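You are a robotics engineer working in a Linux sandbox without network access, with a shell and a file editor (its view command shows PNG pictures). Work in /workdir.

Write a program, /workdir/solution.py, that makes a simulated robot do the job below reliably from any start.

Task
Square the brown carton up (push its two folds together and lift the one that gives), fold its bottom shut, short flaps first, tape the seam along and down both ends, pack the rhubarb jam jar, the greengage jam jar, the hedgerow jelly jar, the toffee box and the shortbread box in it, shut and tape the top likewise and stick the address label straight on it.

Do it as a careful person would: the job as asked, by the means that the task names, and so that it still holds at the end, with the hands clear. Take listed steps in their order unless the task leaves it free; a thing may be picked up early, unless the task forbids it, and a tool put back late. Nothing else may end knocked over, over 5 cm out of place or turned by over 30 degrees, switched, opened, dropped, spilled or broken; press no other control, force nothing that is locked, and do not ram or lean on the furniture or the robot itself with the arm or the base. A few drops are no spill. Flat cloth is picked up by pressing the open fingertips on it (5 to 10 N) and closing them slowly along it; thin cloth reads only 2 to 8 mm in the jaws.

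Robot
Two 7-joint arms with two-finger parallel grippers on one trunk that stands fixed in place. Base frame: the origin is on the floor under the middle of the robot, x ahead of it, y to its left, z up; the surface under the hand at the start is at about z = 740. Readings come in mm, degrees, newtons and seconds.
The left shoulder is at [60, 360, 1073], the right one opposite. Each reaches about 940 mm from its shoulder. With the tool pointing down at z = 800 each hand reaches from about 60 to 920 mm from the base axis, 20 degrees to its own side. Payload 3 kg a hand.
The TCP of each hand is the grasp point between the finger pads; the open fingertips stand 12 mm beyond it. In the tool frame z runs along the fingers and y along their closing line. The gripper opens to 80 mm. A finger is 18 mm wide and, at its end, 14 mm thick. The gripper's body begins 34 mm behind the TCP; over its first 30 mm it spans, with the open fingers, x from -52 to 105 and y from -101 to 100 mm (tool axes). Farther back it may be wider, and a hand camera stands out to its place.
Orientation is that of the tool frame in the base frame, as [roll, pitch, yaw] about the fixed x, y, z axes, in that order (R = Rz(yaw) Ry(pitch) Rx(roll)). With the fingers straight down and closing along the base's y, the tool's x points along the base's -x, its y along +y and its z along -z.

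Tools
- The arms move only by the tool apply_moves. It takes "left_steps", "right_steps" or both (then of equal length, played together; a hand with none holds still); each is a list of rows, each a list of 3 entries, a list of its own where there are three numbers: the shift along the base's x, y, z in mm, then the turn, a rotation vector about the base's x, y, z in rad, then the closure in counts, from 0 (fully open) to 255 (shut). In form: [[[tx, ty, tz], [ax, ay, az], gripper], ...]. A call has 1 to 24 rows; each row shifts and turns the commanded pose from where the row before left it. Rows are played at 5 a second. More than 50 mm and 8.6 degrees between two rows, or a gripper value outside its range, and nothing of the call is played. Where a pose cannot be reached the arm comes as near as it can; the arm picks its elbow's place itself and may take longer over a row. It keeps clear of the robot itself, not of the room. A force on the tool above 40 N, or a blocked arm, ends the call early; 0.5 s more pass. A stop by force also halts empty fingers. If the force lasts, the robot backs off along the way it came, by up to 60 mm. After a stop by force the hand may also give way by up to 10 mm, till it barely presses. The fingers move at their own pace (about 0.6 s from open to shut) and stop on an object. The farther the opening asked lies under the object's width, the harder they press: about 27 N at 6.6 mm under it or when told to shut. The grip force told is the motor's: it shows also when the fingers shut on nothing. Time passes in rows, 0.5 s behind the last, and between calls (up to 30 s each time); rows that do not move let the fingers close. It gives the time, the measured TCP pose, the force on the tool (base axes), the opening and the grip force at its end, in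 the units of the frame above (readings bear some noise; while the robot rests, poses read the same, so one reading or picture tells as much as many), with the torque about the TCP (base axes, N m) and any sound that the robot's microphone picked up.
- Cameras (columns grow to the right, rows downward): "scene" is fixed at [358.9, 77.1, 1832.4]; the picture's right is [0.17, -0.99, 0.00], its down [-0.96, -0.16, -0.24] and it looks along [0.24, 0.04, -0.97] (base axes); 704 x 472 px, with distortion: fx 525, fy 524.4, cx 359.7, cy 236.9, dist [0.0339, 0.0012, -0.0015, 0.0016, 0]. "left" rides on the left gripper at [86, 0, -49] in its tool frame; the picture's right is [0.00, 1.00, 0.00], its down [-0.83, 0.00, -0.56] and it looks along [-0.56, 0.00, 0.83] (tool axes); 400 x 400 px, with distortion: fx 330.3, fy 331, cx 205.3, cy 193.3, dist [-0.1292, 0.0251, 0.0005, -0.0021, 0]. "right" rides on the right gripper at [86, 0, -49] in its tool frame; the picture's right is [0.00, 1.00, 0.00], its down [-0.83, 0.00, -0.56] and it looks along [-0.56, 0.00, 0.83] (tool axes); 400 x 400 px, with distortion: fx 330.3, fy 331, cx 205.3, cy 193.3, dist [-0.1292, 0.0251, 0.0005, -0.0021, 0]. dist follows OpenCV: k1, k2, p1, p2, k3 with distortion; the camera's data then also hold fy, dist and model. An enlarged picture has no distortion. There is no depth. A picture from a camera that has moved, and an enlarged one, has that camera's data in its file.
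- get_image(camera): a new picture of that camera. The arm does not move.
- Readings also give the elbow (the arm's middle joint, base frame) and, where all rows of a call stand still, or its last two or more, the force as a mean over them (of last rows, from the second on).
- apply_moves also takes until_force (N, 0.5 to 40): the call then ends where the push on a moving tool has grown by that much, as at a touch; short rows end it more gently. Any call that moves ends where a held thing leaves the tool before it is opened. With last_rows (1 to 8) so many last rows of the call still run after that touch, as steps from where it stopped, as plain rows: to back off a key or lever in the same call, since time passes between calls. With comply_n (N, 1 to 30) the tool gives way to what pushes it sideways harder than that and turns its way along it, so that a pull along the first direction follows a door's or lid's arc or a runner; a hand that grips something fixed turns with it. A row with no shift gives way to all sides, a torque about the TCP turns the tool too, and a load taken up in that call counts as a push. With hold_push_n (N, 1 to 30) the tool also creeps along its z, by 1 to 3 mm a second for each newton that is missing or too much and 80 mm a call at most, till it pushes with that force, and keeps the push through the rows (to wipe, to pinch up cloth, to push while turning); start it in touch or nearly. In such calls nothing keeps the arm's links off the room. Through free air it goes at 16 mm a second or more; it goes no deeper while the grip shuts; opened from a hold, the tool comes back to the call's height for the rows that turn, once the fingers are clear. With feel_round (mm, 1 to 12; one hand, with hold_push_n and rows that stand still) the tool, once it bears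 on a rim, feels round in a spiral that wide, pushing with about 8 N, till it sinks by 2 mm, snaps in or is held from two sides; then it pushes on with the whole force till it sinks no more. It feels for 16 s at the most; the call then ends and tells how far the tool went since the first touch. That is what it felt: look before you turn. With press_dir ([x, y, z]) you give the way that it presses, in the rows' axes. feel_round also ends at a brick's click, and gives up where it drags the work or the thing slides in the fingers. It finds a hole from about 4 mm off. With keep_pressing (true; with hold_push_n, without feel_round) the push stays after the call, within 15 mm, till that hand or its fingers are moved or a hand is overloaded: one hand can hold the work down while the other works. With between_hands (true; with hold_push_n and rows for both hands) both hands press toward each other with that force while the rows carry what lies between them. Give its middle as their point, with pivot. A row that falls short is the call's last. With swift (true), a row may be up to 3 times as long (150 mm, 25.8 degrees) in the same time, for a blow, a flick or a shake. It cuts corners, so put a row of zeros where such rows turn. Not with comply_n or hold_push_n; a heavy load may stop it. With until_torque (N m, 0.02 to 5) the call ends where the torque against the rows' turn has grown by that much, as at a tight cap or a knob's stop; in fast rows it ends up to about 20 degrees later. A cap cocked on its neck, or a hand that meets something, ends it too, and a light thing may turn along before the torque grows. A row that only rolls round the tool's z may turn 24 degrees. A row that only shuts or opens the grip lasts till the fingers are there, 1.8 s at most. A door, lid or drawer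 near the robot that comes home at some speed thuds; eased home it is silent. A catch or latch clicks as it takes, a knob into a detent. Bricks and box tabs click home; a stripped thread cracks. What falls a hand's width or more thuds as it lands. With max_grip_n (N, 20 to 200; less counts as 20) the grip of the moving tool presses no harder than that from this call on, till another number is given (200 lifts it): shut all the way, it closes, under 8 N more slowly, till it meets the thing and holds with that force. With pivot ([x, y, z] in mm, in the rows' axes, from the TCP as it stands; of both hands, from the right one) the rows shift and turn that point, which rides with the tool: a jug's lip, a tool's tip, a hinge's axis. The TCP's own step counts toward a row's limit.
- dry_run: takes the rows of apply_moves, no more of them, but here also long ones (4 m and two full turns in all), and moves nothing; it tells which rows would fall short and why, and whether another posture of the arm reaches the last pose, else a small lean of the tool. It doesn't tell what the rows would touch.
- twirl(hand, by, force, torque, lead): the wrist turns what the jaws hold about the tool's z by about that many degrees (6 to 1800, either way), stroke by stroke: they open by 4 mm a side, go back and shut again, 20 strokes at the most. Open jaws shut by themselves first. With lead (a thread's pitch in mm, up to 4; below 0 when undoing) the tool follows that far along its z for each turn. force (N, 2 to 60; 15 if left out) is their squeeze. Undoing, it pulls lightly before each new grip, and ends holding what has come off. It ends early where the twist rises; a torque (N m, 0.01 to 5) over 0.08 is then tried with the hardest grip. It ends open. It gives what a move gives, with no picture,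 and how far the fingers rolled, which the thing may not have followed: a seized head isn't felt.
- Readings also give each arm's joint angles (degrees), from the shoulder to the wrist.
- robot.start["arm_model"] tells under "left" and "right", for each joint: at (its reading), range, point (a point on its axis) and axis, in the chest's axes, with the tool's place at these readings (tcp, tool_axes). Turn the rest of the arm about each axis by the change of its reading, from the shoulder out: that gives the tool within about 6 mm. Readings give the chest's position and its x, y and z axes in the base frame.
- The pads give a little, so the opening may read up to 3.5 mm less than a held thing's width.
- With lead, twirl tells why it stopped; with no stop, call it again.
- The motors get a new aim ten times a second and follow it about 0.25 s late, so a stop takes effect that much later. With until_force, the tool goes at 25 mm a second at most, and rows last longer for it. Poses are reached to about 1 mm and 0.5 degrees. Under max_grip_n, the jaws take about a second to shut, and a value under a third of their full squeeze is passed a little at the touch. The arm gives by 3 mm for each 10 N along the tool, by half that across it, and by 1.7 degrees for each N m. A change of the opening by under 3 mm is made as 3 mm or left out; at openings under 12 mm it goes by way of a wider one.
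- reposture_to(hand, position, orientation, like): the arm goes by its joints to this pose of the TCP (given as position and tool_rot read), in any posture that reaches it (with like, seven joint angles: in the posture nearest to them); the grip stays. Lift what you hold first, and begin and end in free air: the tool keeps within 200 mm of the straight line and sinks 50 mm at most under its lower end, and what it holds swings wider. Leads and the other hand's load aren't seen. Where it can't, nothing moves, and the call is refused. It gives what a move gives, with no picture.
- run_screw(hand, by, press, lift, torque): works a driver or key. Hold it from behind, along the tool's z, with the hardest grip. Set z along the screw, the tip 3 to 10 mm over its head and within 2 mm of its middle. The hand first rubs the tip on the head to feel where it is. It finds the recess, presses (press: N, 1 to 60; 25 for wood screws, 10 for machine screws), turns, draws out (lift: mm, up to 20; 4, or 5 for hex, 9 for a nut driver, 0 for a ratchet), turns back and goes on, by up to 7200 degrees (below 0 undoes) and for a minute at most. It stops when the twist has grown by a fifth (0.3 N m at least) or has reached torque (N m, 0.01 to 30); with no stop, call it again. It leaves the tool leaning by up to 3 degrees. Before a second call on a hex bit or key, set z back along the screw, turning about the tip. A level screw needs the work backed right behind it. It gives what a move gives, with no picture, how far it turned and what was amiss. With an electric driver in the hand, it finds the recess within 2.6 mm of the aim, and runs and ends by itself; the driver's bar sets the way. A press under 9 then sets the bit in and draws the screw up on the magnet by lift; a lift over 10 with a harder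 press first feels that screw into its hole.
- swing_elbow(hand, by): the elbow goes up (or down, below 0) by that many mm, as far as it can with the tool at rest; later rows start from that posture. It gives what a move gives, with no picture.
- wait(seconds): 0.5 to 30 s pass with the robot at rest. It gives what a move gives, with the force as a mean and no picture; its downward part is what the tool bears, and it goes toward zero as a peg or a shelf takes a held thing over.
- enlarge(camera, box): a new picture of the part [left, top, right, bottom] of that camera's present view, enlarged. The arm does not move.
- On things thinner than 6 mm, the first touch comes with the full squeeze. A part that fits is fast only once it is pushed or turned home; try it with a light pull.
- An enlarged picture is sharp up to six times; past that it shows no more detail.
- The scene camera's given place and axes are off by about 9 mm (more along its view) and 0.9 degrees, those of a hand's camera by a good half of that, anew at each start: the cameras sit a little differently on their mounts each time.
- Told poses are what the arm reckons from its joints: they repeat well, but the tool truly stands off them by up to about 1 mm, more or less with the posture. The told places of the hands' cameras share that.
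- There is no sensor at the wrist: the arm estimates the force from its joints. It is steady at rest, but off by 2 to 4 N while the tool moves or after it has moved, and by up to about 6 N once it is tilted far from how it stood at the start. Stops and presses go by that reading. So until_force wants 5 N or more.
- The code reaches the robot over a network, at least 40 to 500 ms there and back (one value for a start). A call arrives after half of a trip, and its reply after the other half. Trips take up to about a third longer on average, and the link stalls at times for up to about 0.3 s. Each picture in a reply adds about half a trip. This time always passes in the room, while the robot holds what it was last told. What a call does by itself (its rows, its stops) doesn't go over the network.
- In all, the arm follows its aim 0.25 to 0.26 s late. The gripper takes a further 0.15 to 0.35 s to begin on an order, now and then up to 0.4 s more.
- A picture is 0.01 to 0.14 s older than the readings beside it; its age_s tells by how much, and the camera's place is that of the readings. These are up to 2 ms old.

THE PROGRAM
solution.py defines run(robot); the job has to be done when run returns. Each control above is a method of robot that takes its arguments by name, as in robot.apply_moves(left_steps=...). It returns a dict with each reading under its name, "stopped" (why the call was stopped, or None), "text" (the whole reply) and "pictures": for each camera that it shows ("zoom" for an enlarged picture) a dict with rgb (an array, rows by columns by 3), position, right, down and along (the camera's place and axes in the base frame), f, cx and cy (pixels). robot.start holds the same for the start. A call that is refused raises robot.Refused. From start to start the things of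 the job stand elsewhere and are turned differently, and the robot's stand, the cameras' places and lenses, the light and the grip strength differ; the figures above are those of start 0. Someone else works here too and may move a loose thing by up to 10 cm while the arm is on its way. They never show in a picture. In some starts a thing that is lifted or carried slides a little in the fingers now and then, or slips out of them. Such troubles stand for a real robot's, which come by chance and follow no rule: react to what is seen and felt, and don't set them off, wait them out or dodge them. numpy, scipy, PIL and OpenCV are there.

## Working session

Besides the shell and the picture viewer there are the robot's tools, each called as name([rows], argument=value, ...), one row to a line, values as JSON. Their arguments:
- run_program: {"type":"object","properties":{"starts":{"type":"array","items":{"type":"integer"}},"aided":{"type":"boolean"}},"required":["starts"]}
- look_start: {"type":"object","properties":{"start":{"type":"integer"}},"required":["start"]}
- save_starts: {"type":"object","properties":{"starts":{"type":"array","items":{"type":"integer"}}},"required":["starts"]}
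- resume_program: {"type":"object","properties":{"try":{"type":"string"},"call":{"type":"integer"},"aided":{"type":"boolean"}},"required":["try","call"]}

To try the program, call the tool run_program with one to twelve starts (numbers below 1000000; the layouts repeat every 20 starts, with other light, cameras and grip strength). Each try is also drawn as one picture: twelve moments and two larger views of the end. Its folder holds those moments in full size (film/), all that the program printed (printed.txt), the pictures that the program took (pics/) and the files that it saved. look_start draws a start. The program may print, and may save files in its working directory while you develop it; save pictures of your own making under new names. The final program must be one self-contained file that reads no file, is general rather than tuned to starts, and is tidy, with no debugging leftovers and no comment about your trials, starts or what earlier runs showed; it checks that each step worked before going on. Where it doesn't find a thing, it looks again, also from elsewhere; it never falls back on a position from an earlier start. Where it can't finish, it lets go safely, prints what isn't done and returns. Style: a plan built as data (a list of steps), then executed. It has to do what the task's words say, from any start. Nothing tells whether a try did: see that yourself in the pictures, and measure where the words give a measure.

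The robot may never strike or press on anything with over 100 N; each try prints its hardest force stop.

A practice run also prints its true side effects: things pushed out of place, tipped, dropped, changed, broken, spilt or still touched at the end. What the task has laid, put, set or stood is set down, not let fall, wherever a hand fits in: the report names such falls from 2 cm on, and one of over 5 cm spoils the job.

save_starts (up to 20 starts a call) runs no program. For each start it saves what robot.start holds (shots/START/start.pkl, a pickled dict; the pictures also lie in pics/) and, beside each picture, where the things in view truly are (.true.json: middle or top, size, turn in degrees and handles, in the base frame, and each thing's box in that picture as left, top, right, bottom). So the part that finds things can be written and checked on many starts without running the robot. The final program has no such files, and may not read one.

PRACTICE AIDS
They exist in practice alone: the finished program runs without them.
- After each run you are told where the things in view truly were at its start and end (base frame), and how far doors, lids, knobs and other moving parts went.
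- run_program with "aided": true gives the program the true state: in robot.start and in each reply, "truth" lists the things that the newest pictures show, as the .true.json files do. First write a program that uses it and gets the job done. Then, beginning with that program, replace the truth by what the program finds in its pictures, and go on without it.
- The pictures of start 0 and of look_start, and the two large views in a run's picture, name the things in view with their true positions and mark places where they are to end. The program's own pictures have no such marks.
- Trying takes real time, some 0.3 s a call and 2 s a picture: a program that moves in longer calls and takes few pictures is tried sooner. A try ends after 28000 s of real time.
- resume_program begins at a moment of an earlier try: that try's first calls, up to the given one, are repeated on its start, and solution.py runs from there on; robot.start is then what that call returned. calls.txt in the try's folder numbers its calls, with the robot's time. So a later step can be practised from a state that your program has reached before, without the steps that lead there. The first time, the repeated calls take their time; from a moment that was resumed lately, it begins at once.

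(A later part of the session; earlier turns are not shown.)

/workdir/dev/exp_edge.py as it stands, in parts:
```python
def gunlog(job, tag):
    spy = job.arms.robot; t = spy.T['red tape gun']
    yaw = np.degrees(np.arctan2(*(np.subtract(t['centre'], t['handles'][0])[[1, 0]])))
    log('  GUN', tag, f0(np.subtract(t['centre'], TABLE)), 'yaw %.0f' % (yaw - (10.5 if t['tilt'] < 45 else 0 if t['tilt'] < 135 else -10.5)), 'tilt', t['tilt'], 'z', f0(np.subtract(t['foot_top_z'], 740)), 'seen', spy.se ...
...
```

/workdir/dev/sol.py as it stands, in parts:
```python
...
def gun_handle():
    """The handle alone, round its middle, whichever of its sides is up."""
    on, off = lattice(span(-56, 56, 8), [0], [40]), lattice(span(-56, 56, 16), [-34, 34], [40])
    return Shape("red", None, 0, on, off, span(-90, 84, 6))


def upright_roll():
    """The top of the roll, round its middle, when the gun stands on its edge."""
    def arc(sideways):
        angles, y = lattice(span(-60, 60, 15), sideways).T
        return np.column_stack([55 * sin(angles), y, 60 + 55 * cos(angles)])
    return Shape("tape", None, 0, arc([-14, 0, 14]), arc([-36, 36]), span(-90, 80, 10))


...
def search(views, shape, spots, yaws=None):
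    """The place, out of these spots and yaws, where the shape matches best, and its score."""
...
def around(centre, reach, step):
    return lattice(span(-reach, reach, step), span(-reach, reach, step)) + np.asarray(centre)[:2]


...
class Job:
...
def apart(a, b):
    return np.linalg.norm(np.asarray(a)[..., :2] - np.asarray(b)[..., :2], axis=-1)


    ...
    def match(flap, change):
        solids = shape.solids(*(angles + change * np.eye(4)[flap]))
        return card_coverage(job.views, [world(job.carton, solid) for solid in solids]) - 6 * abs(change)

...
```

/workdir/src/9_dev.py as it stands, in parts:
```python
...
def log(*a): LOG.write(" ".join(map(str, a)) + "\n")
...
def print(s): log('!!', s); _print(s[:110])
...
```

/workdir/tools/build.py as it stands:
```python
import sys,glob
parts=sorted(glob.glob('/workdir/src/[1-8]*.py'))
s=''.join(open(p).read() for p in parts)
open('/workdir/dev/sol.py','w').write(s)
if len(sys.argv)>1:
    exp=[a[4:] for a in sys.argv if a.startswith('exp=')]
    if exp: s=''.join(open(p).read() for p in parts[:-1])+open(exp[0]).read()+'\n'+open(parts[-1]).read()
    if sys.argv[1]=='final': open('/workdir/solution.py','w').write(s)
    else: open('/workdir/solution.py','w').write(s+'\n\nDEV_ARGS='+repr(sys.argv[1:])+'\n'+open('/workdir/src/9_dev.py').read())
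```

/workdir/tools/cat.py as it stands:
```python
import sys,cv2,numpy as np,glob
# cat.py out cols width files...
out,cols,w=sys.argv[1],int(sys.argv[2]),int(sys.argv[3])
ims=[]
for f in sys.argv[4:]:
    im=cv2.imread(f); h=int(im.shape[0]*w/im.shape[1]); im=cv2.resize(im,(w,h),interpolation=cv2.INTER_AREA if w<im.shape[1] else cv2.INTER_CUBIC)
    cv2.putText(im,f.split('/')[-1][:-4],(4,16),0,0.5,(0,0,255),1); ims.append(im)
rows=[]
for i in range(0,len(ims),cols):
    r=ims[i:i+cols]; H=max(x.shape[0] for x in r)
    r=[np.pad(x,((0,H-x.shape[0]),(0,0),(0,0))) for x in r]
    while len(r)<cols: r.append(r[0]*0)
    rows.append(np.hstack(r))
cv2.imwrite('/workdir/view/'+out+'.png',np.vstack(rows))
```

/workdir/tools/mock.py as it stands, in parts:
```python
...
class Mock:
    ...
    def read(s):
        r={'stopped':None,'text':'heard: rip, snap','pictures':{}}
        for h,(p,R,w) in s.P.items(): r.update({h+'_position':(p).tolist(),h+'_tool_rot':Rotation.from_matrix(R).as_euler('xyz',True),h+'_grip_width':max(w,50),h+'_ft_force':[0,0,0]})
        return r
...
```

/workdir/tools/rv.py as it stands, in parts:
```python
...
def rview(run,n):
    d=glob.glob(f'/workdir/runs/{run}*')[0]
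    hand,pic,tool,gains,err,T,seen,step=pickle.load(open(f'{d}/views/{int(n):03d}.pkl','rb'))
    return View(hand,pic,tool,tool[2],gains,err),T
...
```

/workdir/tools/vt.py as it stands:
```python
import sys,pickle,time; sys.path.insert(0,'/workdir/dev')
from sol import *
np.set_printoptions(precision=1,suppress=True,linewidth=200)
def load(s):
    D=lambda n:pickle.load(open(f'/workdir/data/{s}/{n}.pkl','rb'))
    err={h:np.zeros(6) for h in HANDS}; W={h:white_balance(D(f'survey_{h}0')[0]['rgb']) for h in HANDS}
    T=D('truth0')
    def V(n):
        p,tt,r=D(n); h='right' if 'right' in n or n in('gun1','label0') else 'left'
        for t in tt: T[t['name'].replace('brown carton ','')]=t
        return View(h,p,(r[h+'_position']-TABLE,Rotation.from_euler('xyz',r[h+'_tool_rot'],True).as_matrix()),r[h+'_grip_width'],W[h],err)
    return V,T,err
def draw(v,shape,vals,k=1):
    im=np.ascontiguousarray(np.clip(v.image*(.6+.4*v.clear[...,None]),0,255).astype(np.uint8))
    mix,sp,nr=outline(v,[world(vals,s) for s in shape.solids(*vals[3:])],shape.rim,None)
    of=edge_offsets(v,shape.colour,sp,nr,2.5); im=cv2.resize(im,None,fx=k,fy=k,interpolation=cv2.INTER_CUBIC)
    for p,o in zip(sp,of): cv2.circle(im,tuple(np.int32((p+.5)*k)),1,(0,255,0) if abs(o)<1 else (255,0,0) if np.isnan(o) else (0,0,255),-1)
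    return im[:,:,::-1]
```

resume_program(try="093_start114", call=208, aided=true)

```text
start 114: the program ran to its end; ended at 481 s after 4 calls; force stops 1, the hardest at 40 N; side effects: parcel back bottom is still touched; parcel front bottom is still touched; picture: runs/095_start114/film.png
truly, at the start (base frame, mm): brown carton middle [540.0, 58.0, 742.0], turned -88.0 degrees; rhubarb jam jar middle [391.0, 402.0, 771.0], turned -137.0 degrees; brown carton inside top [495.0, 57.0, 823.0], turned -88.0 degrees; greengage jam jar middle [586.0, 379.0, 771.0], turned 150.0 degrees; hedgerow jelly jar middle [402.0, 252.0, 771.0], turned -133.0 degrees; toffee box middle [476.0, 333.0, 770.0], turned -171.0 degrees; shortbread box middle [593.0, 269.0, 767.0], turned 155.0 degrees; address label middle [586.0, -472.0, 815.0], turned -92.0 degrees; carton leaflet middle [873.0, -113.0, 873.0], turned -95.0 degrees; brown carton back top flap middle [635.0, -99.0, 751.0], turned to 0.0 degrees (shut 90.0, open 0.0); brown carton right top flap middle [632.0, -134.0, 745.0], turned to -0.0 degrees (shut 90.0, open 0.0); brown carton back wall middle [544.0, -101.0, 751.0], turned to 178.0 degrees (shut 90.0, open 0.0); brown carton right wall middle [545.0, -137.0, 745.0], turned to 2.0 degrees (shut 90.0, open 0.0); brown carton front top flap middle [631.0, 61.0, 742.0], turned to 0.0 degrees (shut 90.0, open 0.0); brown carton left bottom flap middle [451.0, 91.0, 748.0], turned to 0.0 degrees (shut 90.0, open 0.0); brown carton left top flap middle [626.0, 96.0, 748.0], turned to 0.0 degrees (shut 90.0, open 0.0)
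truly, at the end (base frame, mm): brown carton middle [546.0, 192.0, 871.0], turned 179.0 degrees; rhubarb jam jar middle [391.0, 402.0, 771.0], turned -137.0 degrees; brown carton inside top [545.0, 110.0, 916.0], turned 179.0 degrees; greengage jam jar middle [591.0, 398.0, 771.0], turned 150.0 degrees; hedgerow jelly jar middle [658.0, 381.0, 771.0], turned -133.0 degrees; toffee box middle [364.0, 329.0, 770.0], turned -90.0 degrees; shortbread box middle [695.0, 305.0, 767.0], turned -90.0 degrees; address label middle [586.0, -472.0, 815.0], turned -92.0 degrees; brown carton right bottom flap middle [465.0, 110.0, 918.0], turned to 90.0 degrees (shut 90.0, open 0.0); brown carton right wall middle [425.0, 112.0, 871.0], turned to 87.8 degrees (shut 90.0, open 0.0); brown carton back bottom flap middle [538.0, 69.0, 922.0], turned to 90.3 degrees (shut 90.0, open 0.0); brown carton front bottom flap middle [545.0, 151.0, 922.0], turned to 90.3 degrees (shut 90.0, open 0.0); brown carton back wall middle [537.0, 28.0, 871.0], turned to 92.2 degrees (shut 90.0, open 0.0); brown carton right top flap middle [425.0, 112.0, 784.0], turned to 0.0 degrees (shut 90.0, open 0.0); brown carton left bottom flap middle [618.0, 110.0, 918.0], turned to 90.0 degrees (shut 90.0, open 0.0); brown carton back top flap middle [537.0, 29.0, 780.0], turned to 1.4 degrees (shut 90.0, open 0.0)
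truly, parts that move: brown carton back top flap turns from 90 (shut) to 0 (open) degrees: 0 at the start, 0 to 1.5 on the way, 1.4 at the end; brown carton right top flap turns from 90 (shut) to 0 (open) degrees: -0 at the start, -0 to 0.1 on the way, 0 at the end; brown carton back wall turns from 90 (shut) to 0 (open) degrees: 178 at the start, 49.5 to 178 on the way, 92.2 at the end; brown carton right wall turns from 90 (shut) to 0 (open) degrees: 2 at the start, 2 to 130.5 on the way, 87.8 at the end; brown carton front top flap turns from 90 (shut) to 0 (open) degrees: 0 at the start, 0 to 1.2 on the way, 1.1 at the end; brown carton left bottom flap turns from 90 (shut) to 0 (open) degrees: 0 at the start, 0 to 145.1 on the way, 90 at the end; brown carton left top flap turns from 90 (shut) to 0 (open) degrees: 0 at the start, 0 to 0.1 on the way, 0.1 at the end; brown carton left wall turns from 90 (shut) to 0 (open) degrees: 2 at the start, 2 to 130.5 on the way, 87.9 at the end
ndex]):
       ~~~~~~~^^^^^^^^^^^^^^^^^^^^^^^^^^^^
  File "solution.py", line 2112, in perform
    ok = _perform(job, step, attempt)
  File "solution.py", line 1998, in perform
    step.action(job, attempt, *step.arguments)
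    ~~~~~~~~~~~^^^^^^^^^^^^^^^^^^^^^^^^^^^^^^^
  File "solution.py", line 1921, in tape_seam
    try: fetch_gun(job); log('  ALL DONE'); break
         ~~~~~~~~~^^^^^
  File "solution.py", line 1611, in fetch_gun
    tip_gun_over(job, place)
    ~~~~~~~~~~~~^^^^^^^^^^^^
  File "<string>", line 8, in tip_gun_over
  File "<string>", line 2, in gunlog
KeyError: 'red tape gun'
```

```bash
cd /workdir && cat runs/095_start114/log.txt | cut -c1-200; sed -i "s/    spy = job.arms.robot; t = spy.T\['red tape gun'\]/    spy = job.arms.robot; t = spy.T.get('red tape gun')\n    if not t: return log('  GUN', tag, 'unseen', job.gun)/" dev/exp_edge.py && python3 tools/build.py tries=3 exp=dev/exp_edge2.py from=094_start114:11
```

```text
== 11 tape the bottom @165 t=474 
166 overlook:698 appl |r 423,-250,583 F-1,0,0 w80 q6,-14,6,94,7,120,14 (546,192,871 y179.0 t90) Bb90 Bw92 Fb90 Lb90 Rb90 Rw88 ['stops so far: 1, the hardest at 40 N'] 
168 overlook:698 appl |r 522,-250,534 F-1,0,0 w80 q5,-11,7,100,2,95,12 (546,192,871 y179.0 t90) Bb90 Bw92 Fb90 Lb90 Rb90 Rw88 ['stops so far: 1, the hardest at 40 N'] 
   search red 31 [ 473.3 -214.9  -18. ] 0.48
   search red 16 [ 481.2 -206.9    0. ] 0.79
   search red 15 [ 401.5 -190.9  -18. ] 1.00
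   search tape 27 [ 505.2 -214.9  -10. ] 0.83
   search tape 27 [ 513.1 -214.9  -10. ] 0.83
   search tape 27 [ 513.2 -216.9  -18. ] 0.81
```

resume_program(try="093_start114", call=208, aided=true)

```text
start 114: the program ran to its end; ended at 506 s after 15 calls; force stops 0; side effects: parcel back bottom is still touched; parcel front bottom is still touched; picture: runs/096_start114/film.png
truly, at the start (base frame, mm): brown carton middle [540.0, 58.0, 742.0], turned -88.0 degrees; rhubarb jam jar middle [391.0, 402.0, 771.0], turned -137.0 degrees; brown carton inside top [495.0, 57.0, 823.0], turned -88.0 degrees; greengage jam jar middle [586.0, 379.0, 771.0], turned 150.0 degrees; hedgerow jelly jar middle [402.0, 252.0, 771.0], turned -133.0 degrees; toffee box middle [476.0, 333.0, 770.0], turned -171.0 degrees; shortbread box middle [593.0, 269.0, 767.0], turned 155.0 degrees; address label middle [586.0, -472.0, 815.0], turned -92.0 degrees; carton leaflet middle [873.0, -113.0, 873.0], turned -95.0 degrees; brown carton back top flap middle [635.0, -99.0, 751.0], turned to 0.0 degrees (shut 90.0, open 0.0); brown carton right top flap middle [632.0, -134.0, 745.0], turned to -0.0 degrees (shut 90.0, open 0.0); brown carton back wall middle [544.0, -101.0, 751.0], turned to 178.0 degrees (shut 90.0, open 0.0); brown carton right wall middle [545.0, -137.0, 745.0], turned to 2.0 degrees (shut 90.0, open 0.0); brown carton front top flap middle [631.0, 61.0, 742.0], turned to 0.0 degrees (shut 90.0, open 0.0); brown carton left bottom flap middle [451.0, 91.0, 748.0], turned to 0.0 degrees (shut 90.0, open 0.0); brown carton left top flap middle [626.0, 96.0, 748.0], turned to 0.0 degrees (shut 90.0, open 0.0)
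truly, at the end (base frame, mm): rhubarb jam jar middle [391.0, 402.0, 771.0], turned -137.0 degrees; brown carton inside top [545.0, 110.0, 916.0], turned 179.0 degrees; toffee box middle [364.0, 329.0, 770.0], turned -90.0 degrees; address label middle [586.0, -472.0, 815.0], turned -92.0 degrees; brown carton right bottom flap middle [465.0, 110.0, 918.0], turned to 90.0 degrees (shut 90.0, open 0.0); brown carton right wall middle [425.0, 112.0, 871.0], turned to 87.8 degrees (shut 90.0, open 0.0); brown carton back bottom flap middle [538.0, 69.0, 922.0], turned to 90.3 degrees (shut 90.0, open 0.0); brown carton front bottom flap middle [545.0, 151.0, 922.0], turned to 90.3 degrees (shut 90.0, open 0.0); brown carton back wall middle [537.0, 28.0, 871.0], turned to 92.2 degrees (shut 90.0, open 0.0); brown carton right top flap middle [425.0, 112.0, 784.0], turned to 0.0 degrees (shut 90.0, open 0.0); brown carton left bottom flap middle [618.0, 110.0, 918.0], turned to 90.0 degrees (shut 90.0, open 0.0); brown carton back top flap middle [537.0, 29.0, 780.0], turned to 1.4 degrees (shut 90.0, open 0.0); brown carton left wall middle [659.0, 108.0, 871.0], turned to 87.8 degrees (shut 90.0, open 0.0); brown carton left top flap middle [659.0, 108.0, 784.0], turned to 0.1 degrees (shut 90.0, open 0.0)
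truly, parts that move: brown carton back top flap turns from 90 (shut) to 0 (open) degrees: 0 at the start, 0 to 1.4 on the way, 1.4 at the end; brown carton right top flap turns from 90 (shut) to 0 (open) degrees: -0 at the start, -0 to -0 on the way, 0 at the end; brown carton back wall turns from 90 (shut) to 0 (open) degrees: 178 at the start, 92.2 to 178 on the way, 92.2 at the end; brown carton right wall turns from 90 (shut) to 0 (open) degrees: 2 at the start, 2 to 87.8 on the way, 87.8 at the end; brown carton front top flap turns from 90 (shut) to 0 (open) degrees: 0 at the start, 0 to 0 on the way, 0 at the end; brown carton left bottom flap turns from 90 (shut) to 0 (open) degrees: 0 at the start, 0 to 90 on the way, 90 at the end; brown carton left top flap turns from 90 (shut) to 0 (open) degrees: 0 at the start, 0 to 0.1 on the way, 0.1 at the end; brown carton right bottom flap turns from 90 (shut) to 0 (open) degrees: 90 at the start, 90 to 90 on the way, 90 at the end
stopped
```

```bash
cd /workdir && cat runs/096_start114/log.txt | cut -c1-170; rm -f view/out.png; python3 tools/cat.py out 4 400 $(ls runs/096_start114/film/*.png)
```

```text
== 11 tape the bottom @165 t=474 
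166 overlook:698 appl |r 423,-250,583 F0,0,2 w80 q6,-14,6,94,7,120,14 Bb90 Bw92 Fb90 Lb90 Lw88 Rb90 Rw88 ['stops so far: 1, the hardest at 40 N'] 
168 overlook:698 appl |r 523,-251,534 F-1,0,-1 w80 q5,-11,7,100,2,95,12 Bb90 Bw92 Fb90 Lb90 Lw88 Rb90 Rw88 ['stops so far: 1, the hardest at 40 N'] 
   search red 31 [ 481.2 -214.9  -18. ] 0.49
   search red 16 [ 473.3 -206.9    0. ] 0.72
   search red 15 [ 401.5 -198.9  -12. ] 1.00
   search tape 27 [ 513.1 -214.9  -10. ] 0.85
   search tape 27 [ 513.1 -214.9  -10. ] 0.85
   search tape 27 [ 515.1 -214.9  -12. ] 0.83
  GUN TIP 484,-212,46 yaw -10 tilt 90 z -34,125 seen 169 est [ 515.1 -214.9  -12. ]
170 tip_gun_over:1590 appl |r 515,-216,137 F-1,1,0 w80 q6,8,11,142,-4,30,32 Bb90 Bw92 Fb90 Lb90 Lw88 Rb90 Rw88 ['stops so far: 1, the hardest at 40 N'] 
171 tip_gun_over:1592 appl |r 515,-215,90 F-1,-0,0 w80 q7,15,10,142,-7,23,35 Bb90 Bw92 Fb90 Lb90 Lw88 Rb90 Rw88 ['stops so far: 1, the hardest at 40 N'] 
172 tip_gun_over:1593 appl |r 515,-216,91 F0,-2,1 w50g29 q7,15,10,142,-7,23,34 <red  31,-1,44 t90> Bb90 Bw92 Fb90 Lb90 Lw88 Rb90 Rw88 ['stops so far: 1, the hardest at 40
173 tip_gun_over:1594 appl |r 541,-308,109 F0,1,-4 w50g29 q-4,13,9,141,-4,26,9 <red  31,-2,45 t90> Bb90 Bw92 Fb90 Lb90 Lw88 Rb90 Rw88 ['stops so far: 1, the hardest at 40
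174 tip_gun_over:1595 appl |r 540,-307,97 F-0,1,-4 w50g29 q25,24,-6,127,-50,60,58 <red  32,-1,45 t42> Bb90 Bw92 Fb90 Lb90 Lw88 Rb90 Rw88 ['stops so far: 1, the hardest at
   moved red tape gun 509,-341,807 -> 515,-336,787 t46 seen 174
175 tip_gun_over:1597 appl |r 541,-306,97 F-1,0,-1 w80 q25,24,-6,127,-51,61,58 Bb90 Bw92 Fb90 Lb90 Lw88 Rb90 Rw88 ['stops so far: 1, the hardest at 40 N'] 
   moved red tape gun 515,-336,787 -> 516,-319,769 t0 seen 175
176 tip_gun_over:1598 appl |r 540,-254,240 F-0,1,1 w80 q29,10,-2,123,-43,77,48 Bb90 Bw92 Fb90 Lb90 Lw88 Rb90 Rw88 ['stops so far: 1, the hardest at 40 N'] 
  GUN tipped 516,-319,29 yaw 11 tilt 0 z 0,58 seen 176 est [ 515.1 -214.9  -12. ]
177 overlook:698 appl |r 422,-250,582 F1,0,0 w80 q27,-14,-11,94,4,120,18 Bb90 Bw92 Fb90 Lb90 Lw88 Rb90 Rw88 ['stops so far: 1, the hardest at 40 N'] 
179 overlook:698 appl |r 522,-249,534 F-0,0,1 w80 q26,-12,-11,100,-1,95,15 Bb90 Bw92 Fb90 Lb90 Lw88 Rb90 Rw88 ['stops so far: 1, the hardest at 40 N'] 
   search red 31 [ 513.1 -319.3   12. ] 1.00
   search red 16 [ 457.3 -359.4 -144. ] 0.76
   fit red [ 513.1 -319.3   12. ] -> [ 514.4 -322.3   10. ] [77 78]
  ALL DONE
```

View /workdir/view/out.png

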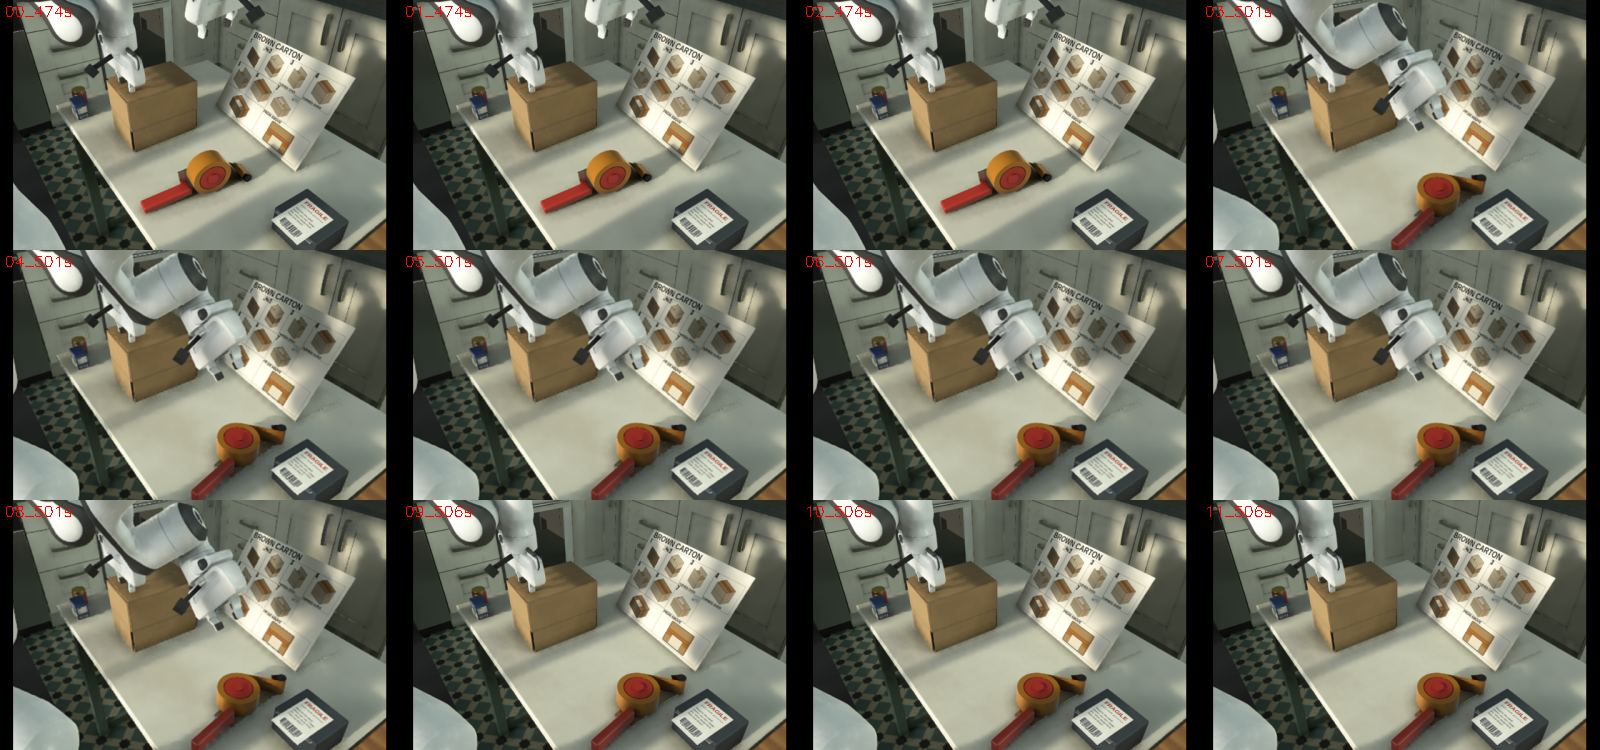

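```bash
cd /workdir && python3 tools/build.py tries=3 exp=dev/exp_edge2.py from=094_start114:11 stand=480,-220,160
```

```text
(no output)
```

resume_program(try="093_start114", call=208, aided=true)

```text
start 114: the program ran to its end; ended at 552 s after 31 calls; force stops 0; side effects: parcel back bottom is still touched; parcel front bottom is still touched; picture: runs/097_start114/film.png
truly, at the start (base frame, mm): brown carton middle [540.0, 58.0, 742.0], turned -88.0 degrees; rhubarb jam jar middle [391.0, 402.0, 771.0], turned -137.0 degrees; brown carton inside top [495.0, 57.0, 823.0], turned -88.0 degrees; greengage jam jar middle [586.0, 379.0, 771.0], turned 150.0 degrees; hedgerow jelly jar middle [402.0, 252.0, 771.0], turned -133.0 degrees; toffee box middle [476.0, 333.0, 770.0], turned -171.0 degrees; shortbread box middle [593.0, 269.0, 767.0], turned 155.0 degrees; address label middle [586.0, -472.0, 815.0], turned -92.0 degrees; carton leaflet middle [873.0, -113.0, 873.0], turned -95.0 degrees; brown carton back top flap middle [635.0, -99.0, 751.0], turned to 0.0 degrees (shut 90.0, open 0.0); brown carton right top flap middle [632.0, -134.0, 745.0], turned to -0.0 degrees (shut 90.0, open 0.0); brown carton back wall middle [544.0, -101.0, 751.0], turned to 178.0 degrees (shut 90.0, open 0.0); brown carton right wall middle [545.0, -137.0, 745.0], turned to 2.0 degrees (shut 90.0, open 0.0); brown carton front top flap middle [631.0, 61.0, 742.0], turned to 0.0 degrees (shut 90.0, open 0.0); brown carton left bottom flap middle [451.0, 91.0, 748.0], turned to 0.0 degrees (shut 90.0, open 0.0); brown carton left top flap middle [626.0, 96.0, 748.0], turned to 0.0 degrees (shut 90.0, open 0.0)
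truly, at the end (base frame, mm): brown carton middle [546.0, 192.0, 871.0], turned 179.0 degrees; rhubarb jam jar middle [391.0, 402.0, 771.0], turned -137.0 degrees; brown carton inside top [545.0, 110.0, 916.0], turned 179.0 degrees; toffee box middle [364.0, 329.0, 770.0], turned -90.0 degrees; address label middle [586.0, -472.0, 815.0], turned -92.0 degrees; brown carton right bottom flap middle [466.0, 110.0, 918.0], turned to 90.0 degrees (shut 90.0, open 0.0); brown carton right wall middle [425.0, 112.0, 871.0], turned to 87.8 degrees (shut 90.0, open 0.0); brown carton back bottom flap middle [538.0, 69.0, 922.0], turned to 90.3 degrees (shut 90.0, open 0.0); brown carton front bottom flap middle [545.0, 151.0, 922.0], turned to 90.3 degrees (shut 90.0, open 0.0); brown carton back wall middle [537.0, 28.0, 871.0], turned to 92.2 degrees (shut 90.0, open 0.0); brown carton right top flap middle [425.0, 112.0, 784.0], turned to 0.0 degrees (shut 90.0, open 0.0); brown carton left bottom flap middle [618.0, 110.0, 918.0], turned to 90.0 degrees (shut 90.0, open 0.0); brown carton back top flap middle [538.0, 29.0, 780.0], turned to 1.2 degrees (shut 90.0, open 0.0); brown carton left wall middle [659.0, 108.0, 871.0], turned to 87.8 degrees (shut 90.0, open 0.0); brown carton left top flap middle [659.0, 108.0, 784.0], turned to 0.1 degrees (shut 90.0, open 0.0)
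truly, parts that move: brown carton back top flap turns from 90 (shut) to 0 (open) degrees: 0 at the start, 0 to 1.4 on the way, 1.2 at the end; brown carton right top flap turns from 90 (shut) to 0 (open) degrees: -0 at the start, -0 to -0 on the way, 0 at the end; brown carton back wall turns from 90 (shut) to 0 (open) degrees: 178 at the start, 92.2 to 178 on the way, 92.2 at the end; brown carton right wall turns from 90 (shut) to 0 (open) degrees: 2 at the start, 2 to 87.8 on the way, 87.8 at the end; brown carton front top flap turns from 90 (shut) to 0 (open) degrees: 0 at the start, 0 to 0 on the way, 0 at the end; brown carton left bottom flap turns from 90 (shut) to 0 (open) degrees: 0 at the start, 0 to 90 on the way, 90 at the end; brown carton left top flap turns from 90 (shut) to 0 (open) degrees: 0 at the start, 0 to 0.1 on the way, 0.1 at the end; brown carton right bottom flap turns from 90 (shut) to 0 (open) degrees: 90 at the start, 90 to 90 on the way, 90 at the end
stopped
```

```bash
cd /workdir && cat runs/097_start114/log.txt | cut -c1-130;  python3 tools/build.py tries=3 exp=dev/exp_edge2.py from=094_start114:11 stand=520,-280,-85
```

```text
== 11 tape the bottom @165 t=474 
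166 overlook:698 appl |r 423,-250,583 F0,0,2 w80 q6,-14,6,94,7,120,14 Bb90 Bw92 Fb90 Lb90 Lw88 Rb90 Rw88 ['stops so far: 1, the ha
168 overlook:698 appl |r 522,-250,534 F-1,0,-0 w80 q5,-11,7,100,2,95,12 Bb90 Bw92 Fb90 Lb90 Lw88 Rb90 Rw88 ['stops so far: 1, the 
   search red 15 [ 393.6 -198.9  -12. ] 1.00
   search tape 27 [ 513.1 -214.9  -10. ] 0.81
   search tape 27 [ 513.1 -214.9  -10. ] 0.81
   search tape 27 [ 513.1 -212.9  -12. ] 0.83
  GUN RESTAND 484,-212,46 yaw -10 tilt 90 z -34,125 seen 169 est [ 513.1 -212.9  -12. ]
170 restand:1911 appl |r 514,-214,136 F-1,-1,0 w80 q6,8,11,142,-3,30,32 Bb90 Bw92 Fb90 Lb90 Lw88 Rb90 Rw88 ['stops so far: 1, the 
171 restand:1911 appl |r 514,-214,91 F0,0,1 w80 q7,15,10,142,-6,23,34 Bb90 Bw92 Fb90 Lb90 Lw88 Rb90 Rw88 ['stops so far: 1, the ha
172 restand:1911 appl |r 514,-214,91 F-1,-0,0 w51g29 q7,15,10,142,-6,23,34 <red  29,-1,45 t90> Bb90 Bw92 Fb90 Lb90 Lw88 Rb90 Rw88 
173 restand:1913 appl |r 497,-217,298 F1,-1,-5 w51g29 q14,-13,4,138,1,55,-56 <red  29,-1,45 t90> Bb90 Bw92 Fb90 Lb90 Lw88 Rb90 Rw8
174 restand:1913 appl |r 481,-220,109 F-1,0,-3 w51g28 q24,8,-5,148,2,24,-143 <red  30,-2,46 t90> Bb90 Bw92 Fb90 Lb90 Lw88 Rb90 Rw8
175 restand:1913 appl |r 481,-220,93 F0,1,-3 w51g29 q23,11,-4,148,3,21,-144 <red  29,-2,45 t90> Bb90 Bw92 Fb90 Lb90 Lw88 Rb90 Rw88
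176 restand:1913 appl |r 481,-220,93 F-0,0,1 w80 q23,11,-4,148,3,21,-144 Bb90 Bw92 Fb90 Lb90 Lw88 Rb90 Rw88 ['stops so far: 1, the
177 restand:1914 appl |r 481,-220,238 F0,-0,-0 w80 q23,-10,-4,145,-1,45,-141 Bb90 Bw92 Fb90 Lb90 Lw88 Rb90 Rw88 ['stops so far: 1,
  GUN restood 509,-228,46 yaw 162 tilt 90 z -34,125 seen 177 est [ 513.1 -212.9  -12. ]
178 overlook:698 appl |r 428,-246,558 F-0,-0,1 w80 q-0,-16,13,99,5,116,-1 Bb90 Bw92 Fb90 Lb90 Lw88 Rb90 Rw88 ['stops so far: 1, th
179 overlook:698 appl |r 423,-249,582 F-0,-0,0 w80 q-3,-14,13,94,8,120,12 Bb90 Bw92 Fb90 Lb90 Lw88 Rb90 Rw88 ['stops so far: 1, th
181 overlook:698 appl |r 523,-249,533 F-1,-0,0 w80 q-3,-12,14,100,4,95,11 Bb90 Bw92 Fb90 Lb90 Lw88 Rb90 Rw88 ['stops so far: 1, th
   search red 31 [ 497.2 -255.1  168. ] 0.47
   search red 16 [ 656.6 -311.2  -30. ] 0.62
   search red 15 [ 584.9 -263.1  -24. ] 1.00
   search tape 27 [ 465.3 -214.9  -20. ] 0.78
   search tape 27 [ 441.4 -206.9  -10. ] 0.98
   search tape 27 [ 453.3 -210.9  156. ] 0.89
  GUN TIP 509,-228,46 yaw 162 tilt 90 z -34,125 seen 182 est [ 453.3 -210.9  156. ]
183 tip_gun_over:1590 appl |r 456,-212,232 F-1,1,-0 w80 q20,-13,1,149,0,44,-129 Bb90 Bw92 Fb90 Lb90 Lw88 Rb90 Rw88 ['stops so far:
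184 tip_gun_over:1590 appl |r 453,-210,136 F-2,-0,1 w80 q20,1,1,152,-0,27,-135 Bb90 Bw92 Fb90 Lb90 Lw88 Rb90 Rw88 ['stops so far: 
185 tip_gun_over:1592 appl |r 453,-210,90 F-0,-0,2 w80 q20,9,1,152,-1,19,-135 Bb90 Bw92 Fb90 Lb90 Lw88 Rb90 Rw88 ['stops so far: 1
186 tip_gun_over:1593 appl |r 452,-210,91 F-1,1,2 w51g29 q20,8,1,152,-1,19,-134 Bb90 Bw92 Fb90 Lb90 Lw88 Rb90 Rw88 ['stops so far:
187 tip_gun_over:1594 appl |r 493,-254,379 F-2,0,-5 w50g28 q8,-20,6,132,2,67,-72 Bb90 Bw92 Fb90 Lb90 Lw88 Rb90 Rw88 ['stops so far
188 tip_gun_over:1594 appl |r 541,-306,134 F-0,-0,-3 w50g28 q-4,9,10,141,-3,30,8 Bb90 Bw92 Fb90 Lb90 Lw88 Rb90 Rw88 ['stops so far
189 tip_gun_over:1594 appl |r 541,-306,109 F0,0,-2 w50g28 q-4,13,9,141,-4,26,10 Bb90 Bw92 Fb90 Lb90 Lw88 Rb90 Rw88 ['stops so far:
190 tip_gun_over:1595 appl |r 542,-306,96 F0,-1,-3 w50g28 q23,24,-4,127,-51,61,59 Bb90 Bw92 Fb90 Lb90 Lw88 Rb90 Rw88 ['stops so fa
   moved red tape gun 485,-341,806 -> 484,-339,787 t44 seen 190
191 tip_gun_over:1597 appl |r 541,-306,97 F-1,-0,-1 w80 q23,24,-3,127,-51,61,58 Bb90 Bw92 Fb90 Lb90 Lw88 Rb90 Rw88 ['stops so far:
   moved red tape gun 484,-339,787 -> 483,-328,769 t0 seen 191
192 tip_gun_over:1598 appl |r 541,-254,240 F-1,0,-1 w80 q27,10,0,123,-43,78,48 Bb90 Bw92 Fb90 Lb90 Lw88 Rb90 Rw88 ['stops so far: 
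  GUN tipped 483,-328,29 yaw 11 tilt 0 z 0,58 seen 192 est [ 453.3 -210.9  156. ]
193 overlook:698 appl |r 423,-248,583 F-0,-0,1 w80 q22,-14,-7,94,5,120,17 Bb90 Bw92 Fb90 Lb90 Lw88 Rb90 Rw88 ['stops so far: 1, th
195 overlook:698 appl |r 523,-248,534 F-1,-0,-0 w80 q21,-11,-6,100,-0,95,14 Bb90 Bw92 Fb90 Lb90 Lw88 Rb90 Rw88 ['stops so far: 1, 
   search red 31 [ 481.2 -327.3   12. ] 1.00
   search red 16 [ 441.4 -359.4 -138. ] 0.76
   fit red [ 481.2 -327.3   12. ] -> [ 481.4 -329.2   11.8] [82 64]
  ALL DONE
```

resume_program(try="093_start114", call=208, aided=true)

```text
start 114: the program ran to its end; ended at 563 s after 36 calls; force stops 0; side effects: parcel back bottom is still touched; parcel front bottom is still touched; picture: runs/098_start114/film.png
truly, at the start (base frame, mm): brown carton middle [540.0, 58.0, 742.0], turned -88.0 degrees; rhubarb jam jar middle [391.0, 402.0, 771.0], turned -137.0 degrees; brown carton inside top [495.0, 57.0, 823.0], turned -88.0 degrees; greengage jam jar middle [586.0, 379.0, 771.0], turned 150.0 degrees; hedgerow jelly jar middle [402.0, 252.0, 771.0], turned -133.0 degrees; toffee box middle [476.0, 333.0, 770.0], turned -171.0 degrees; shortbread box middle [593.0, 269.0, 767.0], turned 155.0 degrees; address label middle [586.0, -472.0, 815.0], turned -92.0 degrees; carton leaflet middle [873.0, -113.0, 873.0], turned -95.0 degrees; brown carton back top flap middle [635.0, -99.0, 751.0], turned to 0.0 degrees (shut 90.0, open 0.0); brown carton right top flap middle [632.0, -134.0, 745.0], turned to -0.0 degrees (shut 90.0, open 0.0); brown carton back wall middle [544.0, -101.0, 751.0], turned to 178.0 degrees (shut 90.0, open 0.0); brown carton right wall middle [545.0, -137.0, 745.0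], turned to 2.0 degrees (shut 90.0, open 0.0); brown carton front top flap middle [631.0, 61.0, 742.0], turned to 0.0 degrees (shut 90.0, open 0.0); brown carton left bottom flap middle [451.0, 91.0, 748.0], turned to 0.0 degrees (shut 90.0, open 0.0); brown carton left top flap middle [626.0, 96.0, 748.0], turned to 0.0 degrees (shut 90.0, open 0.0)
truly, at the end (base frame, mm): rhubarb jam jar middle [391.0, 402.0, 771.0], turned -137.0 degrees; brown carton inside top [545.0, 110.0, 916.0], turned 179.0 degrees; toffee box middle [364.0, 329.0, 770.0], turned -90.0 degrees; address label middle [586.0, -472.0, 815.0], turned -92.0 degrees; brown carton right bottom flap middle [466.0, 110.0, 918.0], turned to 90.0 degrees (shut 90.0, open 0.0); brown carton right wall middle [425.0, 112.0, 871.0], turned to 87.8 degrees (shut 90.0, open 0.0); brown carton back bottom flap middle [538.0, 69.0, 922.0], turned to 90.3 degrees (shut 90.0, open 0.0); brown carton front bottom flap middle [545.0, 151.0, 922.0], turned to 90.3 degrees (shut 90.0, open 0.0); brown carton back wall middle [537.0, 28.0, 871.0], turned to 92.2 degrees (shut 90.0, open 0.0); brown carton right top flap middle [425.0, 112.0, 784.0], turned to 0.0 degrees (shut 90.0, open 0.0); brown carton left bottom flap middle [618.0, 110.0, 918.0], turned to 90.0 degrees (shut 90.0, open 0.0); brown carton back top flap middle [538.0, 29.0, 780.0], turned to 1.3 degrees (shut 90.0, open 0.0); brown carton left wall middle [659.0, 108.0, 871.0], turned to 87.8 degrees (shut 90.0, open 0.0); brown carton left top flap middle [659.0, 108.0, 784.0], turned to 0.1 degrees (shut 90.0, open 0.0)
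truly, parts that move: brown carton back top flap turns from 90 (shut) to 0 (open) degrees: 0 at the start, 0 to 1.4 on the way, 1.3 at the end; brown carton right top flap turns from 90 (shut) to 0 (open) degrees: -0 at the start, -0 to -0 on the way, 0 at the end; brown carton back wall turns from 90 (shut) to 0 (open) degrees: 178 at the start, 92.2 to 178 on the way, 92.2 at the end; brown carton right wall turns from 90 (shut) to 0 (open) degrees: 2 at the start, 2 to 87.8 on the way, 87.8 at the end; brown carton front top flap turns from 90 (shut) to 0 (open) degrees: 0 at the start, 0 to 0 on the way, 0 at the end; brown carton left bottom flap turns from 90 (shut) to 0 (open) degrees: 0 at the start, 0 to 90 on the way, 90 at the end; brown carton left top flap turns from 90 (shut) to 0 (open) degrees: 0 at the start, 0 to 0.1 on the way, 0.1 at the end; brown carton right bottom flap turns from 90 (shut) to 0 (open) degrees: 90 at the start, 90 to 90 on the way, 90 at the end
stopped
```

```bash
cd /workdir && cat runs/098_start114/log.txt | cut -c1-130
```

```text
== 11 tape the bottom @165 t=474 
166 overlook:698 appl |r 423,-250,583 F0,0,2 w80 q6,-14,6,94,7,120,14 Bb90 Bw92 Fb90 Lb90 Lw88 Rb90 Rw88 ['stops so far: 1, the ha
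168 overlook:698 appl |r 522,-250,534 F-1,0,-0 w80 q5,-11,7,100,2,95,12 Bb90 Bw92 Fb90 Lb90 Lw88 Rb90 Rw88 ['stops so far: 1, the 
   search red 15 [ 393.6 -198.9  -12. ] 1.00
   search tape 27 [ 513.1 -214.9  -10. ] 0.81
   search tape 27 [ 513.1 -214.9  -10. ] 0.81
   search tape 27 [ 513.1 -212.9  -12. ] 0.83
  GUN RESTAND 484,-212,46 yaw -10 tilt 90 z -34,125 seen 169 est [ 513.1 -212.9  -12. ]
170 restand:1911 appl |r 514,-214,136 F-1,-1,1 w80 q6,8,11,142,-3,30,32 Bb90 Bw92 Fb90 Lb90 Lw88 Rb90 Rw88 ['stops so far: 1, the 
171 restand:1911 appl |r 513,-214,91 F1,-0,1 w80 q7,15,10,142,-6,23,34 Bb90 Bw92 Fb90 Lb90 Lw88 Rb90 Rw88 ['stops so far: 1, the h
172 restand:1911 appl |r 514,-213,92 F0,-0,4 w51g29 q7,15,10,142,-6,23,34 <red  30,-1,45 t90> Bb90 Bw92 Fb90 Lb90 Lw88 Rb90 Rw88 [
173 restand:1913 appl |r 520,-281,275 F-0,-0,-4 w51g29 q-4,-10,13,138,2,51,92 <red  30,-2,46 t90> Bb90 Bw92 Fb90 Lb90 Lw88 Rb90 Rw
174 restand:1913 appl |r 520,-281,108 F-0,0,-4 w51g28 q-3,11,12,144,-6,25,99 <red  30,-1,46 t90> Bb90 Bw92 Fb90 Lb90 Lw88 Rb90 Rw8
175 restand:1913 appl |r 521,-281,93 F-1,-0,-3 w51g29 q-2,14,11,144,-8,23,100 <red  30,-2,46 t90> Bb90 Bw92 Fb90 Lb90 Lw88 Rb90 Rw
176 restand:1913 appl |r 521,-281,93 F-0,-0,1 w80 q-2,14,11,144,-8,23,100 Bb90 Bw92 Fb90 Lb90 Lw88 Rb90 Rw88 ['stops so far: 1, th
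177 restand:1914 appl |r 521,-281,239 F0,1,-1 w80 q-3,-6,13,141,2,46,93 Bb90 Bw92 Fb90 Lb90 Lw88 Rb90 Rw88 ['stops so far: 1, the 
  GUN restood 517,-251,46 yaw -82 tilt 90 z -34,125 seen 177 est [ 513.1 -212.9  -12. ]
178 overlook:698 appl |r 422,-251,581 F-0,-1,0 w80 q10,-14,2,95,6,120,14 Bb90 Bw92 Fb90 Lb90 Lw88 Rb90 Rw88 ['stops so far: 1, the
180 overlook:698 appl |r 522,-252,533 F-1,-0,0 w80 q10,-11,3,101,2,95,12 Bb90 Bw92 Fb90 Lb90 Lw88 Rb90 Rw88 ['stops so far: 1, the
   search red 31 [ 513.1 -255.1  -90. ] 0.56
   search red 16 [ 521.1 -255.1  -72. ] 0.91
   fit red [ 521.1 -255.1  -72. ] -> [ 507.7 -262.4  -77.8] [67 48]
  GUN HANG 517,-251,46 yaw -82 tilt 90 z -34,125 seen 181 est [ 507.7 -262.4  -77.8]
182 hang_gun:1538 appl |r 495,-130,86 F-0,1,1 w50 q24,17,4,139,-2,24,-74 Bb90 Bw92 Fb90 Lb90 Lw88 Rb90 Rw88 ['stops so far: 1, the
183 hang_gun:1540 appl |r 495,-130,27 F-1,0,1 w50 q24,27,3,137,-3,17,-72 Bb90 Bw92 Fb90 Lb90 Lw88 Rb90 Rw88 ['stops so far: 1, the
184 shut_on_handle:1456 appl |r 494,-130,27 F-1,1,-0 w35g17 q24,27,3,137,-4,16,-72 Bb90 Bw92 Fb90 Lb90 Lw88 Rb90 Rw88 ['stops so f
185 release_gun:1481 appl |r 496,-136,178 F0,-0,-0 w80 q21,4,6,139,-0,37,-75 Bb90 Bw92 Fb90 Lb90 Lw88 Rb90 Rw88 ['stops so far: 1,
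!! the gun's handle is not between the fingers
186 overlook:698 appl |r 423,-253,581 F0,-0,-1 w80 q8,-14,4,95,6,120,14 Bb90 Bw92 Fb90 Lb90 Lw88 Rb90 Rw88 ['stops so far: 1, the 
188 overlook:698 appl |r 522,-253,533 F-0,-0,0 w80 q8,-12,4,101,2,94,12 Bb90 Bw92 Fb90 Lb90 Lw88 Rb90 Rw88 ['stops so far: 1, the 
   search red 31 [ 513.1 -263.1  -90. ] 0.52
   search red 16 [ 521.1 -263.1  -72. ] 0.82
   search red 15 [ 505.2 -166.8  -84. ] 1.00
   search tape 27 [ 513.1 -295.2  -80. ] 0.81
   search tape 27 [ 513.1 -295.2  -80. ] 0.81
   search tape 27 [ 517.1 -295.2  -84. ] 0.83
  GUN TIP 515,-253,46 yaw -81 tilt 90 z -34,125 seen 189 est [ 517.1 -295.2  -84. ]
190 tip_gun_over:1590 appl |r 517,-297,134 F-1,-1,1 w80 q-2,6,10,145,-2,29,93 Bb90 Bw92 Fb90 Lb90 Lw88 Rb90 Rw88 ['stops so far: 1
191 tip_gun_over:1592 appl |r 516,-297,90 F0,0,2 w80 q-1,13,8,145,-5,22,95 Bb90 Bw92 Fb90 Lb90 Lw88 Rb90 Rw88 ['stops so far: 1, t
192 tip_gun_over:1593 appl |r 516,-298,89 F-1,1,1 w50g30 q-1,13,8,145,-5,22,95 Bb90 Bw92 Fb90 Lb90 Lw88 Rb90 Rw88 ['stops so far: 
193 tip_gun_over:1594 appl |r 536,-307,378 F-2,0,-5 w50g29 q5,-14,1,127,1,67,24 Bb90 Bw92 Fb90 Lb90 Lw88 Rb90 Rw88 ['stops so far:
194 tip_gun_over:1594 appl |r 540,-310,108 F-1,-1,-3 w50g29 q6,13,-0,141,0,26,6 Bb90 Bw92 Fb90 Lb90 Lw88 Rb90 Rw88 ['stops so far:
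195 tip_gun_over:1595 appl |r 541,-310,94 F-1,0,-3 w50g28 q35,25,-16,128,-47,57,56 Bb90 Bw92 Fb90 Lb90 Lw88 Rb90 Rw88 ['stops so f
   moved red tape gun 497,-344,806 -> 496,-340,787 t43 seen 195
196 tip_gun_over:1597 appl |r 541,-310,95 F-1,0,2 w80 q35,25,-16,128,-47,57,56 Bb90 Bw92 Fb90 Lb90 Lw88 Rb90 Rw88 ['stops so far: 
   moved red tape gun 496,-340,787 -> 496,-328,769 t0 seen 196
197 tip_gun_over:1598 appl |r 540,-258,238 F-1,-1,-0 w80 q39,10,-13,124,-41,76,47 Bb90 Bw92 Fb90 Lb90 Lw88 Rb90 Rw88 ['stops so fa
  GUN tipped 496,-328,29 yaw 10 tilt 0 z 0,58 seen 197 est [ 517.1 -295.2  -84. ]
198 overlook:698 appl |r 422,-252,581 F-1,0,-0 w80 q38,-15,-20,95,2,119,20 Bb90 Bw92 Fb90 Lb90 Lw88 Rb90 Rw88 ['stops so far: 1, t
200 overlook:698 appl |r 523,-252,532 F-2,1,-0 w80 q36,-12,-20,101,-3,94,16 Bb90 Bw92 Fb90 Lb90 Lw88 Rb90 Rw88 ['stops so far: 1, 
   search red 31 [ 497.2 -327.3   12. ] 1.00
   search red 16 [ 457.3 -367.4 -144. ] 0.75
   fit red [ 497.2 -327.3   12. ] -> [ 493.4 -328.7   11.2] [81 73]
  ALL DONE
```

```bash
cd /workdir && cat tools/rv.py; grep -l "search red 31" runs/*/log.txt | tr '\n' ' '; nproc
```

```text
import sys,glob; sys.path.insert(0,'/workdir/tools')
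from vt import *
def rview(run,n):
    d=glob.glob(f'/workdir/runs/{run}*')[0]
    hand,pic,tool,gains,err,T,seen,step=pickle.load(open(f'{d}/views/{int(n):03d}.pkl','rb'))
    return View(hand,pic,tool,tool[2],gains,err),T
def show(ims,cols=3,name='out'):
    while len(ims)%cols: ims.append(ims[0]*0)
    cv2.imwrite(f'/workdir/view/{name}.png',np.vstack([np.hstack(ims[i:i+cols]) for i in range(0,len(ims),cols)]))
def raw(v): return np.ascontiguousarray(np.clip(v.image,0,255).astype(np.uint8)[:,:,::-1])
if __name__=='__main__': show([raw(rview(sys.argv[1],n)[0]) for n in sys.argv[2:]],min(3,len(sys.argv)-2))
runs/086_start52/log.txt runs/086_start60/log.txt runs/086_start70/log.txt runs/086_start79/log.txt runs/087_start52/log.txt runs/087_start57/log.txt runs/087_start70/log.txt runs/087_start79/log.txt runs/094_start106/log.txt runs/094_start113/log.txt runs/094_start114/log.txt runs/094_start115/log.txt runs/095_start114/log.txt runs/096_start114/log.txt runs/097_start114/log.txt runs/098_start114/log.txt 2
```

```bash
cd /workdir && python3 tools/build.py && cat > /tmp/sc.py <<'E'
import sys,re,glob; sys.path.insert(0,'/workdir/tools')
from rv import *
for d in sys.argv[1:]:
    L=open(f'/workdir/runs/{d}/log.txt').read().splitlines()
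    ov=[]
    for i,l in enumerate(L):
        m=re.match(r'(\d+) overlook',l)
        if m: ov.append(int(m[1]))
        m=re.match(r'\s+search red 31 \[\s*(\S+)\s+(\S+)\s+(\S+?)\s*\] (\S+)',l)
        if m:
            s1=float(m[4]); m2=re.match(r'\s+search red 16 \[\s*(\S+)\s+(\S+)\s+(\S+?)\s*\] (\S+)',L[i+1]); s2=float(m2[4])
            if max(s1,s2)<0.3: continue
            have=sorted(int(p[-7:-4]) for p in glob.glob(f'/workdir/runs/{d}/views/*.pkl'))
            ns=[n for n in have if n<=ov[-1]+1][-2:]
            vs=[rview(d,n) for n in ns]; T=vs[-1][1].get('red tape gun'); vs=[v for v,_ in vs]
            c=[float(m[1]),float(m[2])] if s1>s2 else [float(m2[1]),float(m2[2])]
            spots=around(c,240,8)
            h,hs=search(vs,gun_handle(),spots)
            r=[search(vs,upright_roll(),spots[apart(spots,h)<k])[1] for k in (135,170)]
            print(d,ns,'flat %.2f over %.2f handle %.2f roll %.2f %.2f'%(s1,s2,hs,*r),'tilt',T and T['tilt'],'z',T and T['centre'][2]-740,flush=True)
E
(timeout 400 python3 /tmp/sc.py 086_start52 086_start60 086_start70 086_start79 096_start114 097_start114 098_start114 > /tmp/a.txt 2>&1 &) ; timeout 400 python3 /tmp/sc.py 087_start52 087_start57 087_start70 087_start79 094_start113 094_start115 > /tmp/b.txt 2>&1; sleep 5; cat /tmp/a.txt /tmp/b.txt | awk '{print $5,$7,$9,$11,$12,"tilt",int($14),$16}' | sort -k7,7n -k1,1n | uniq -c | column -c 200
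```

```text
bash: column: command not found
```

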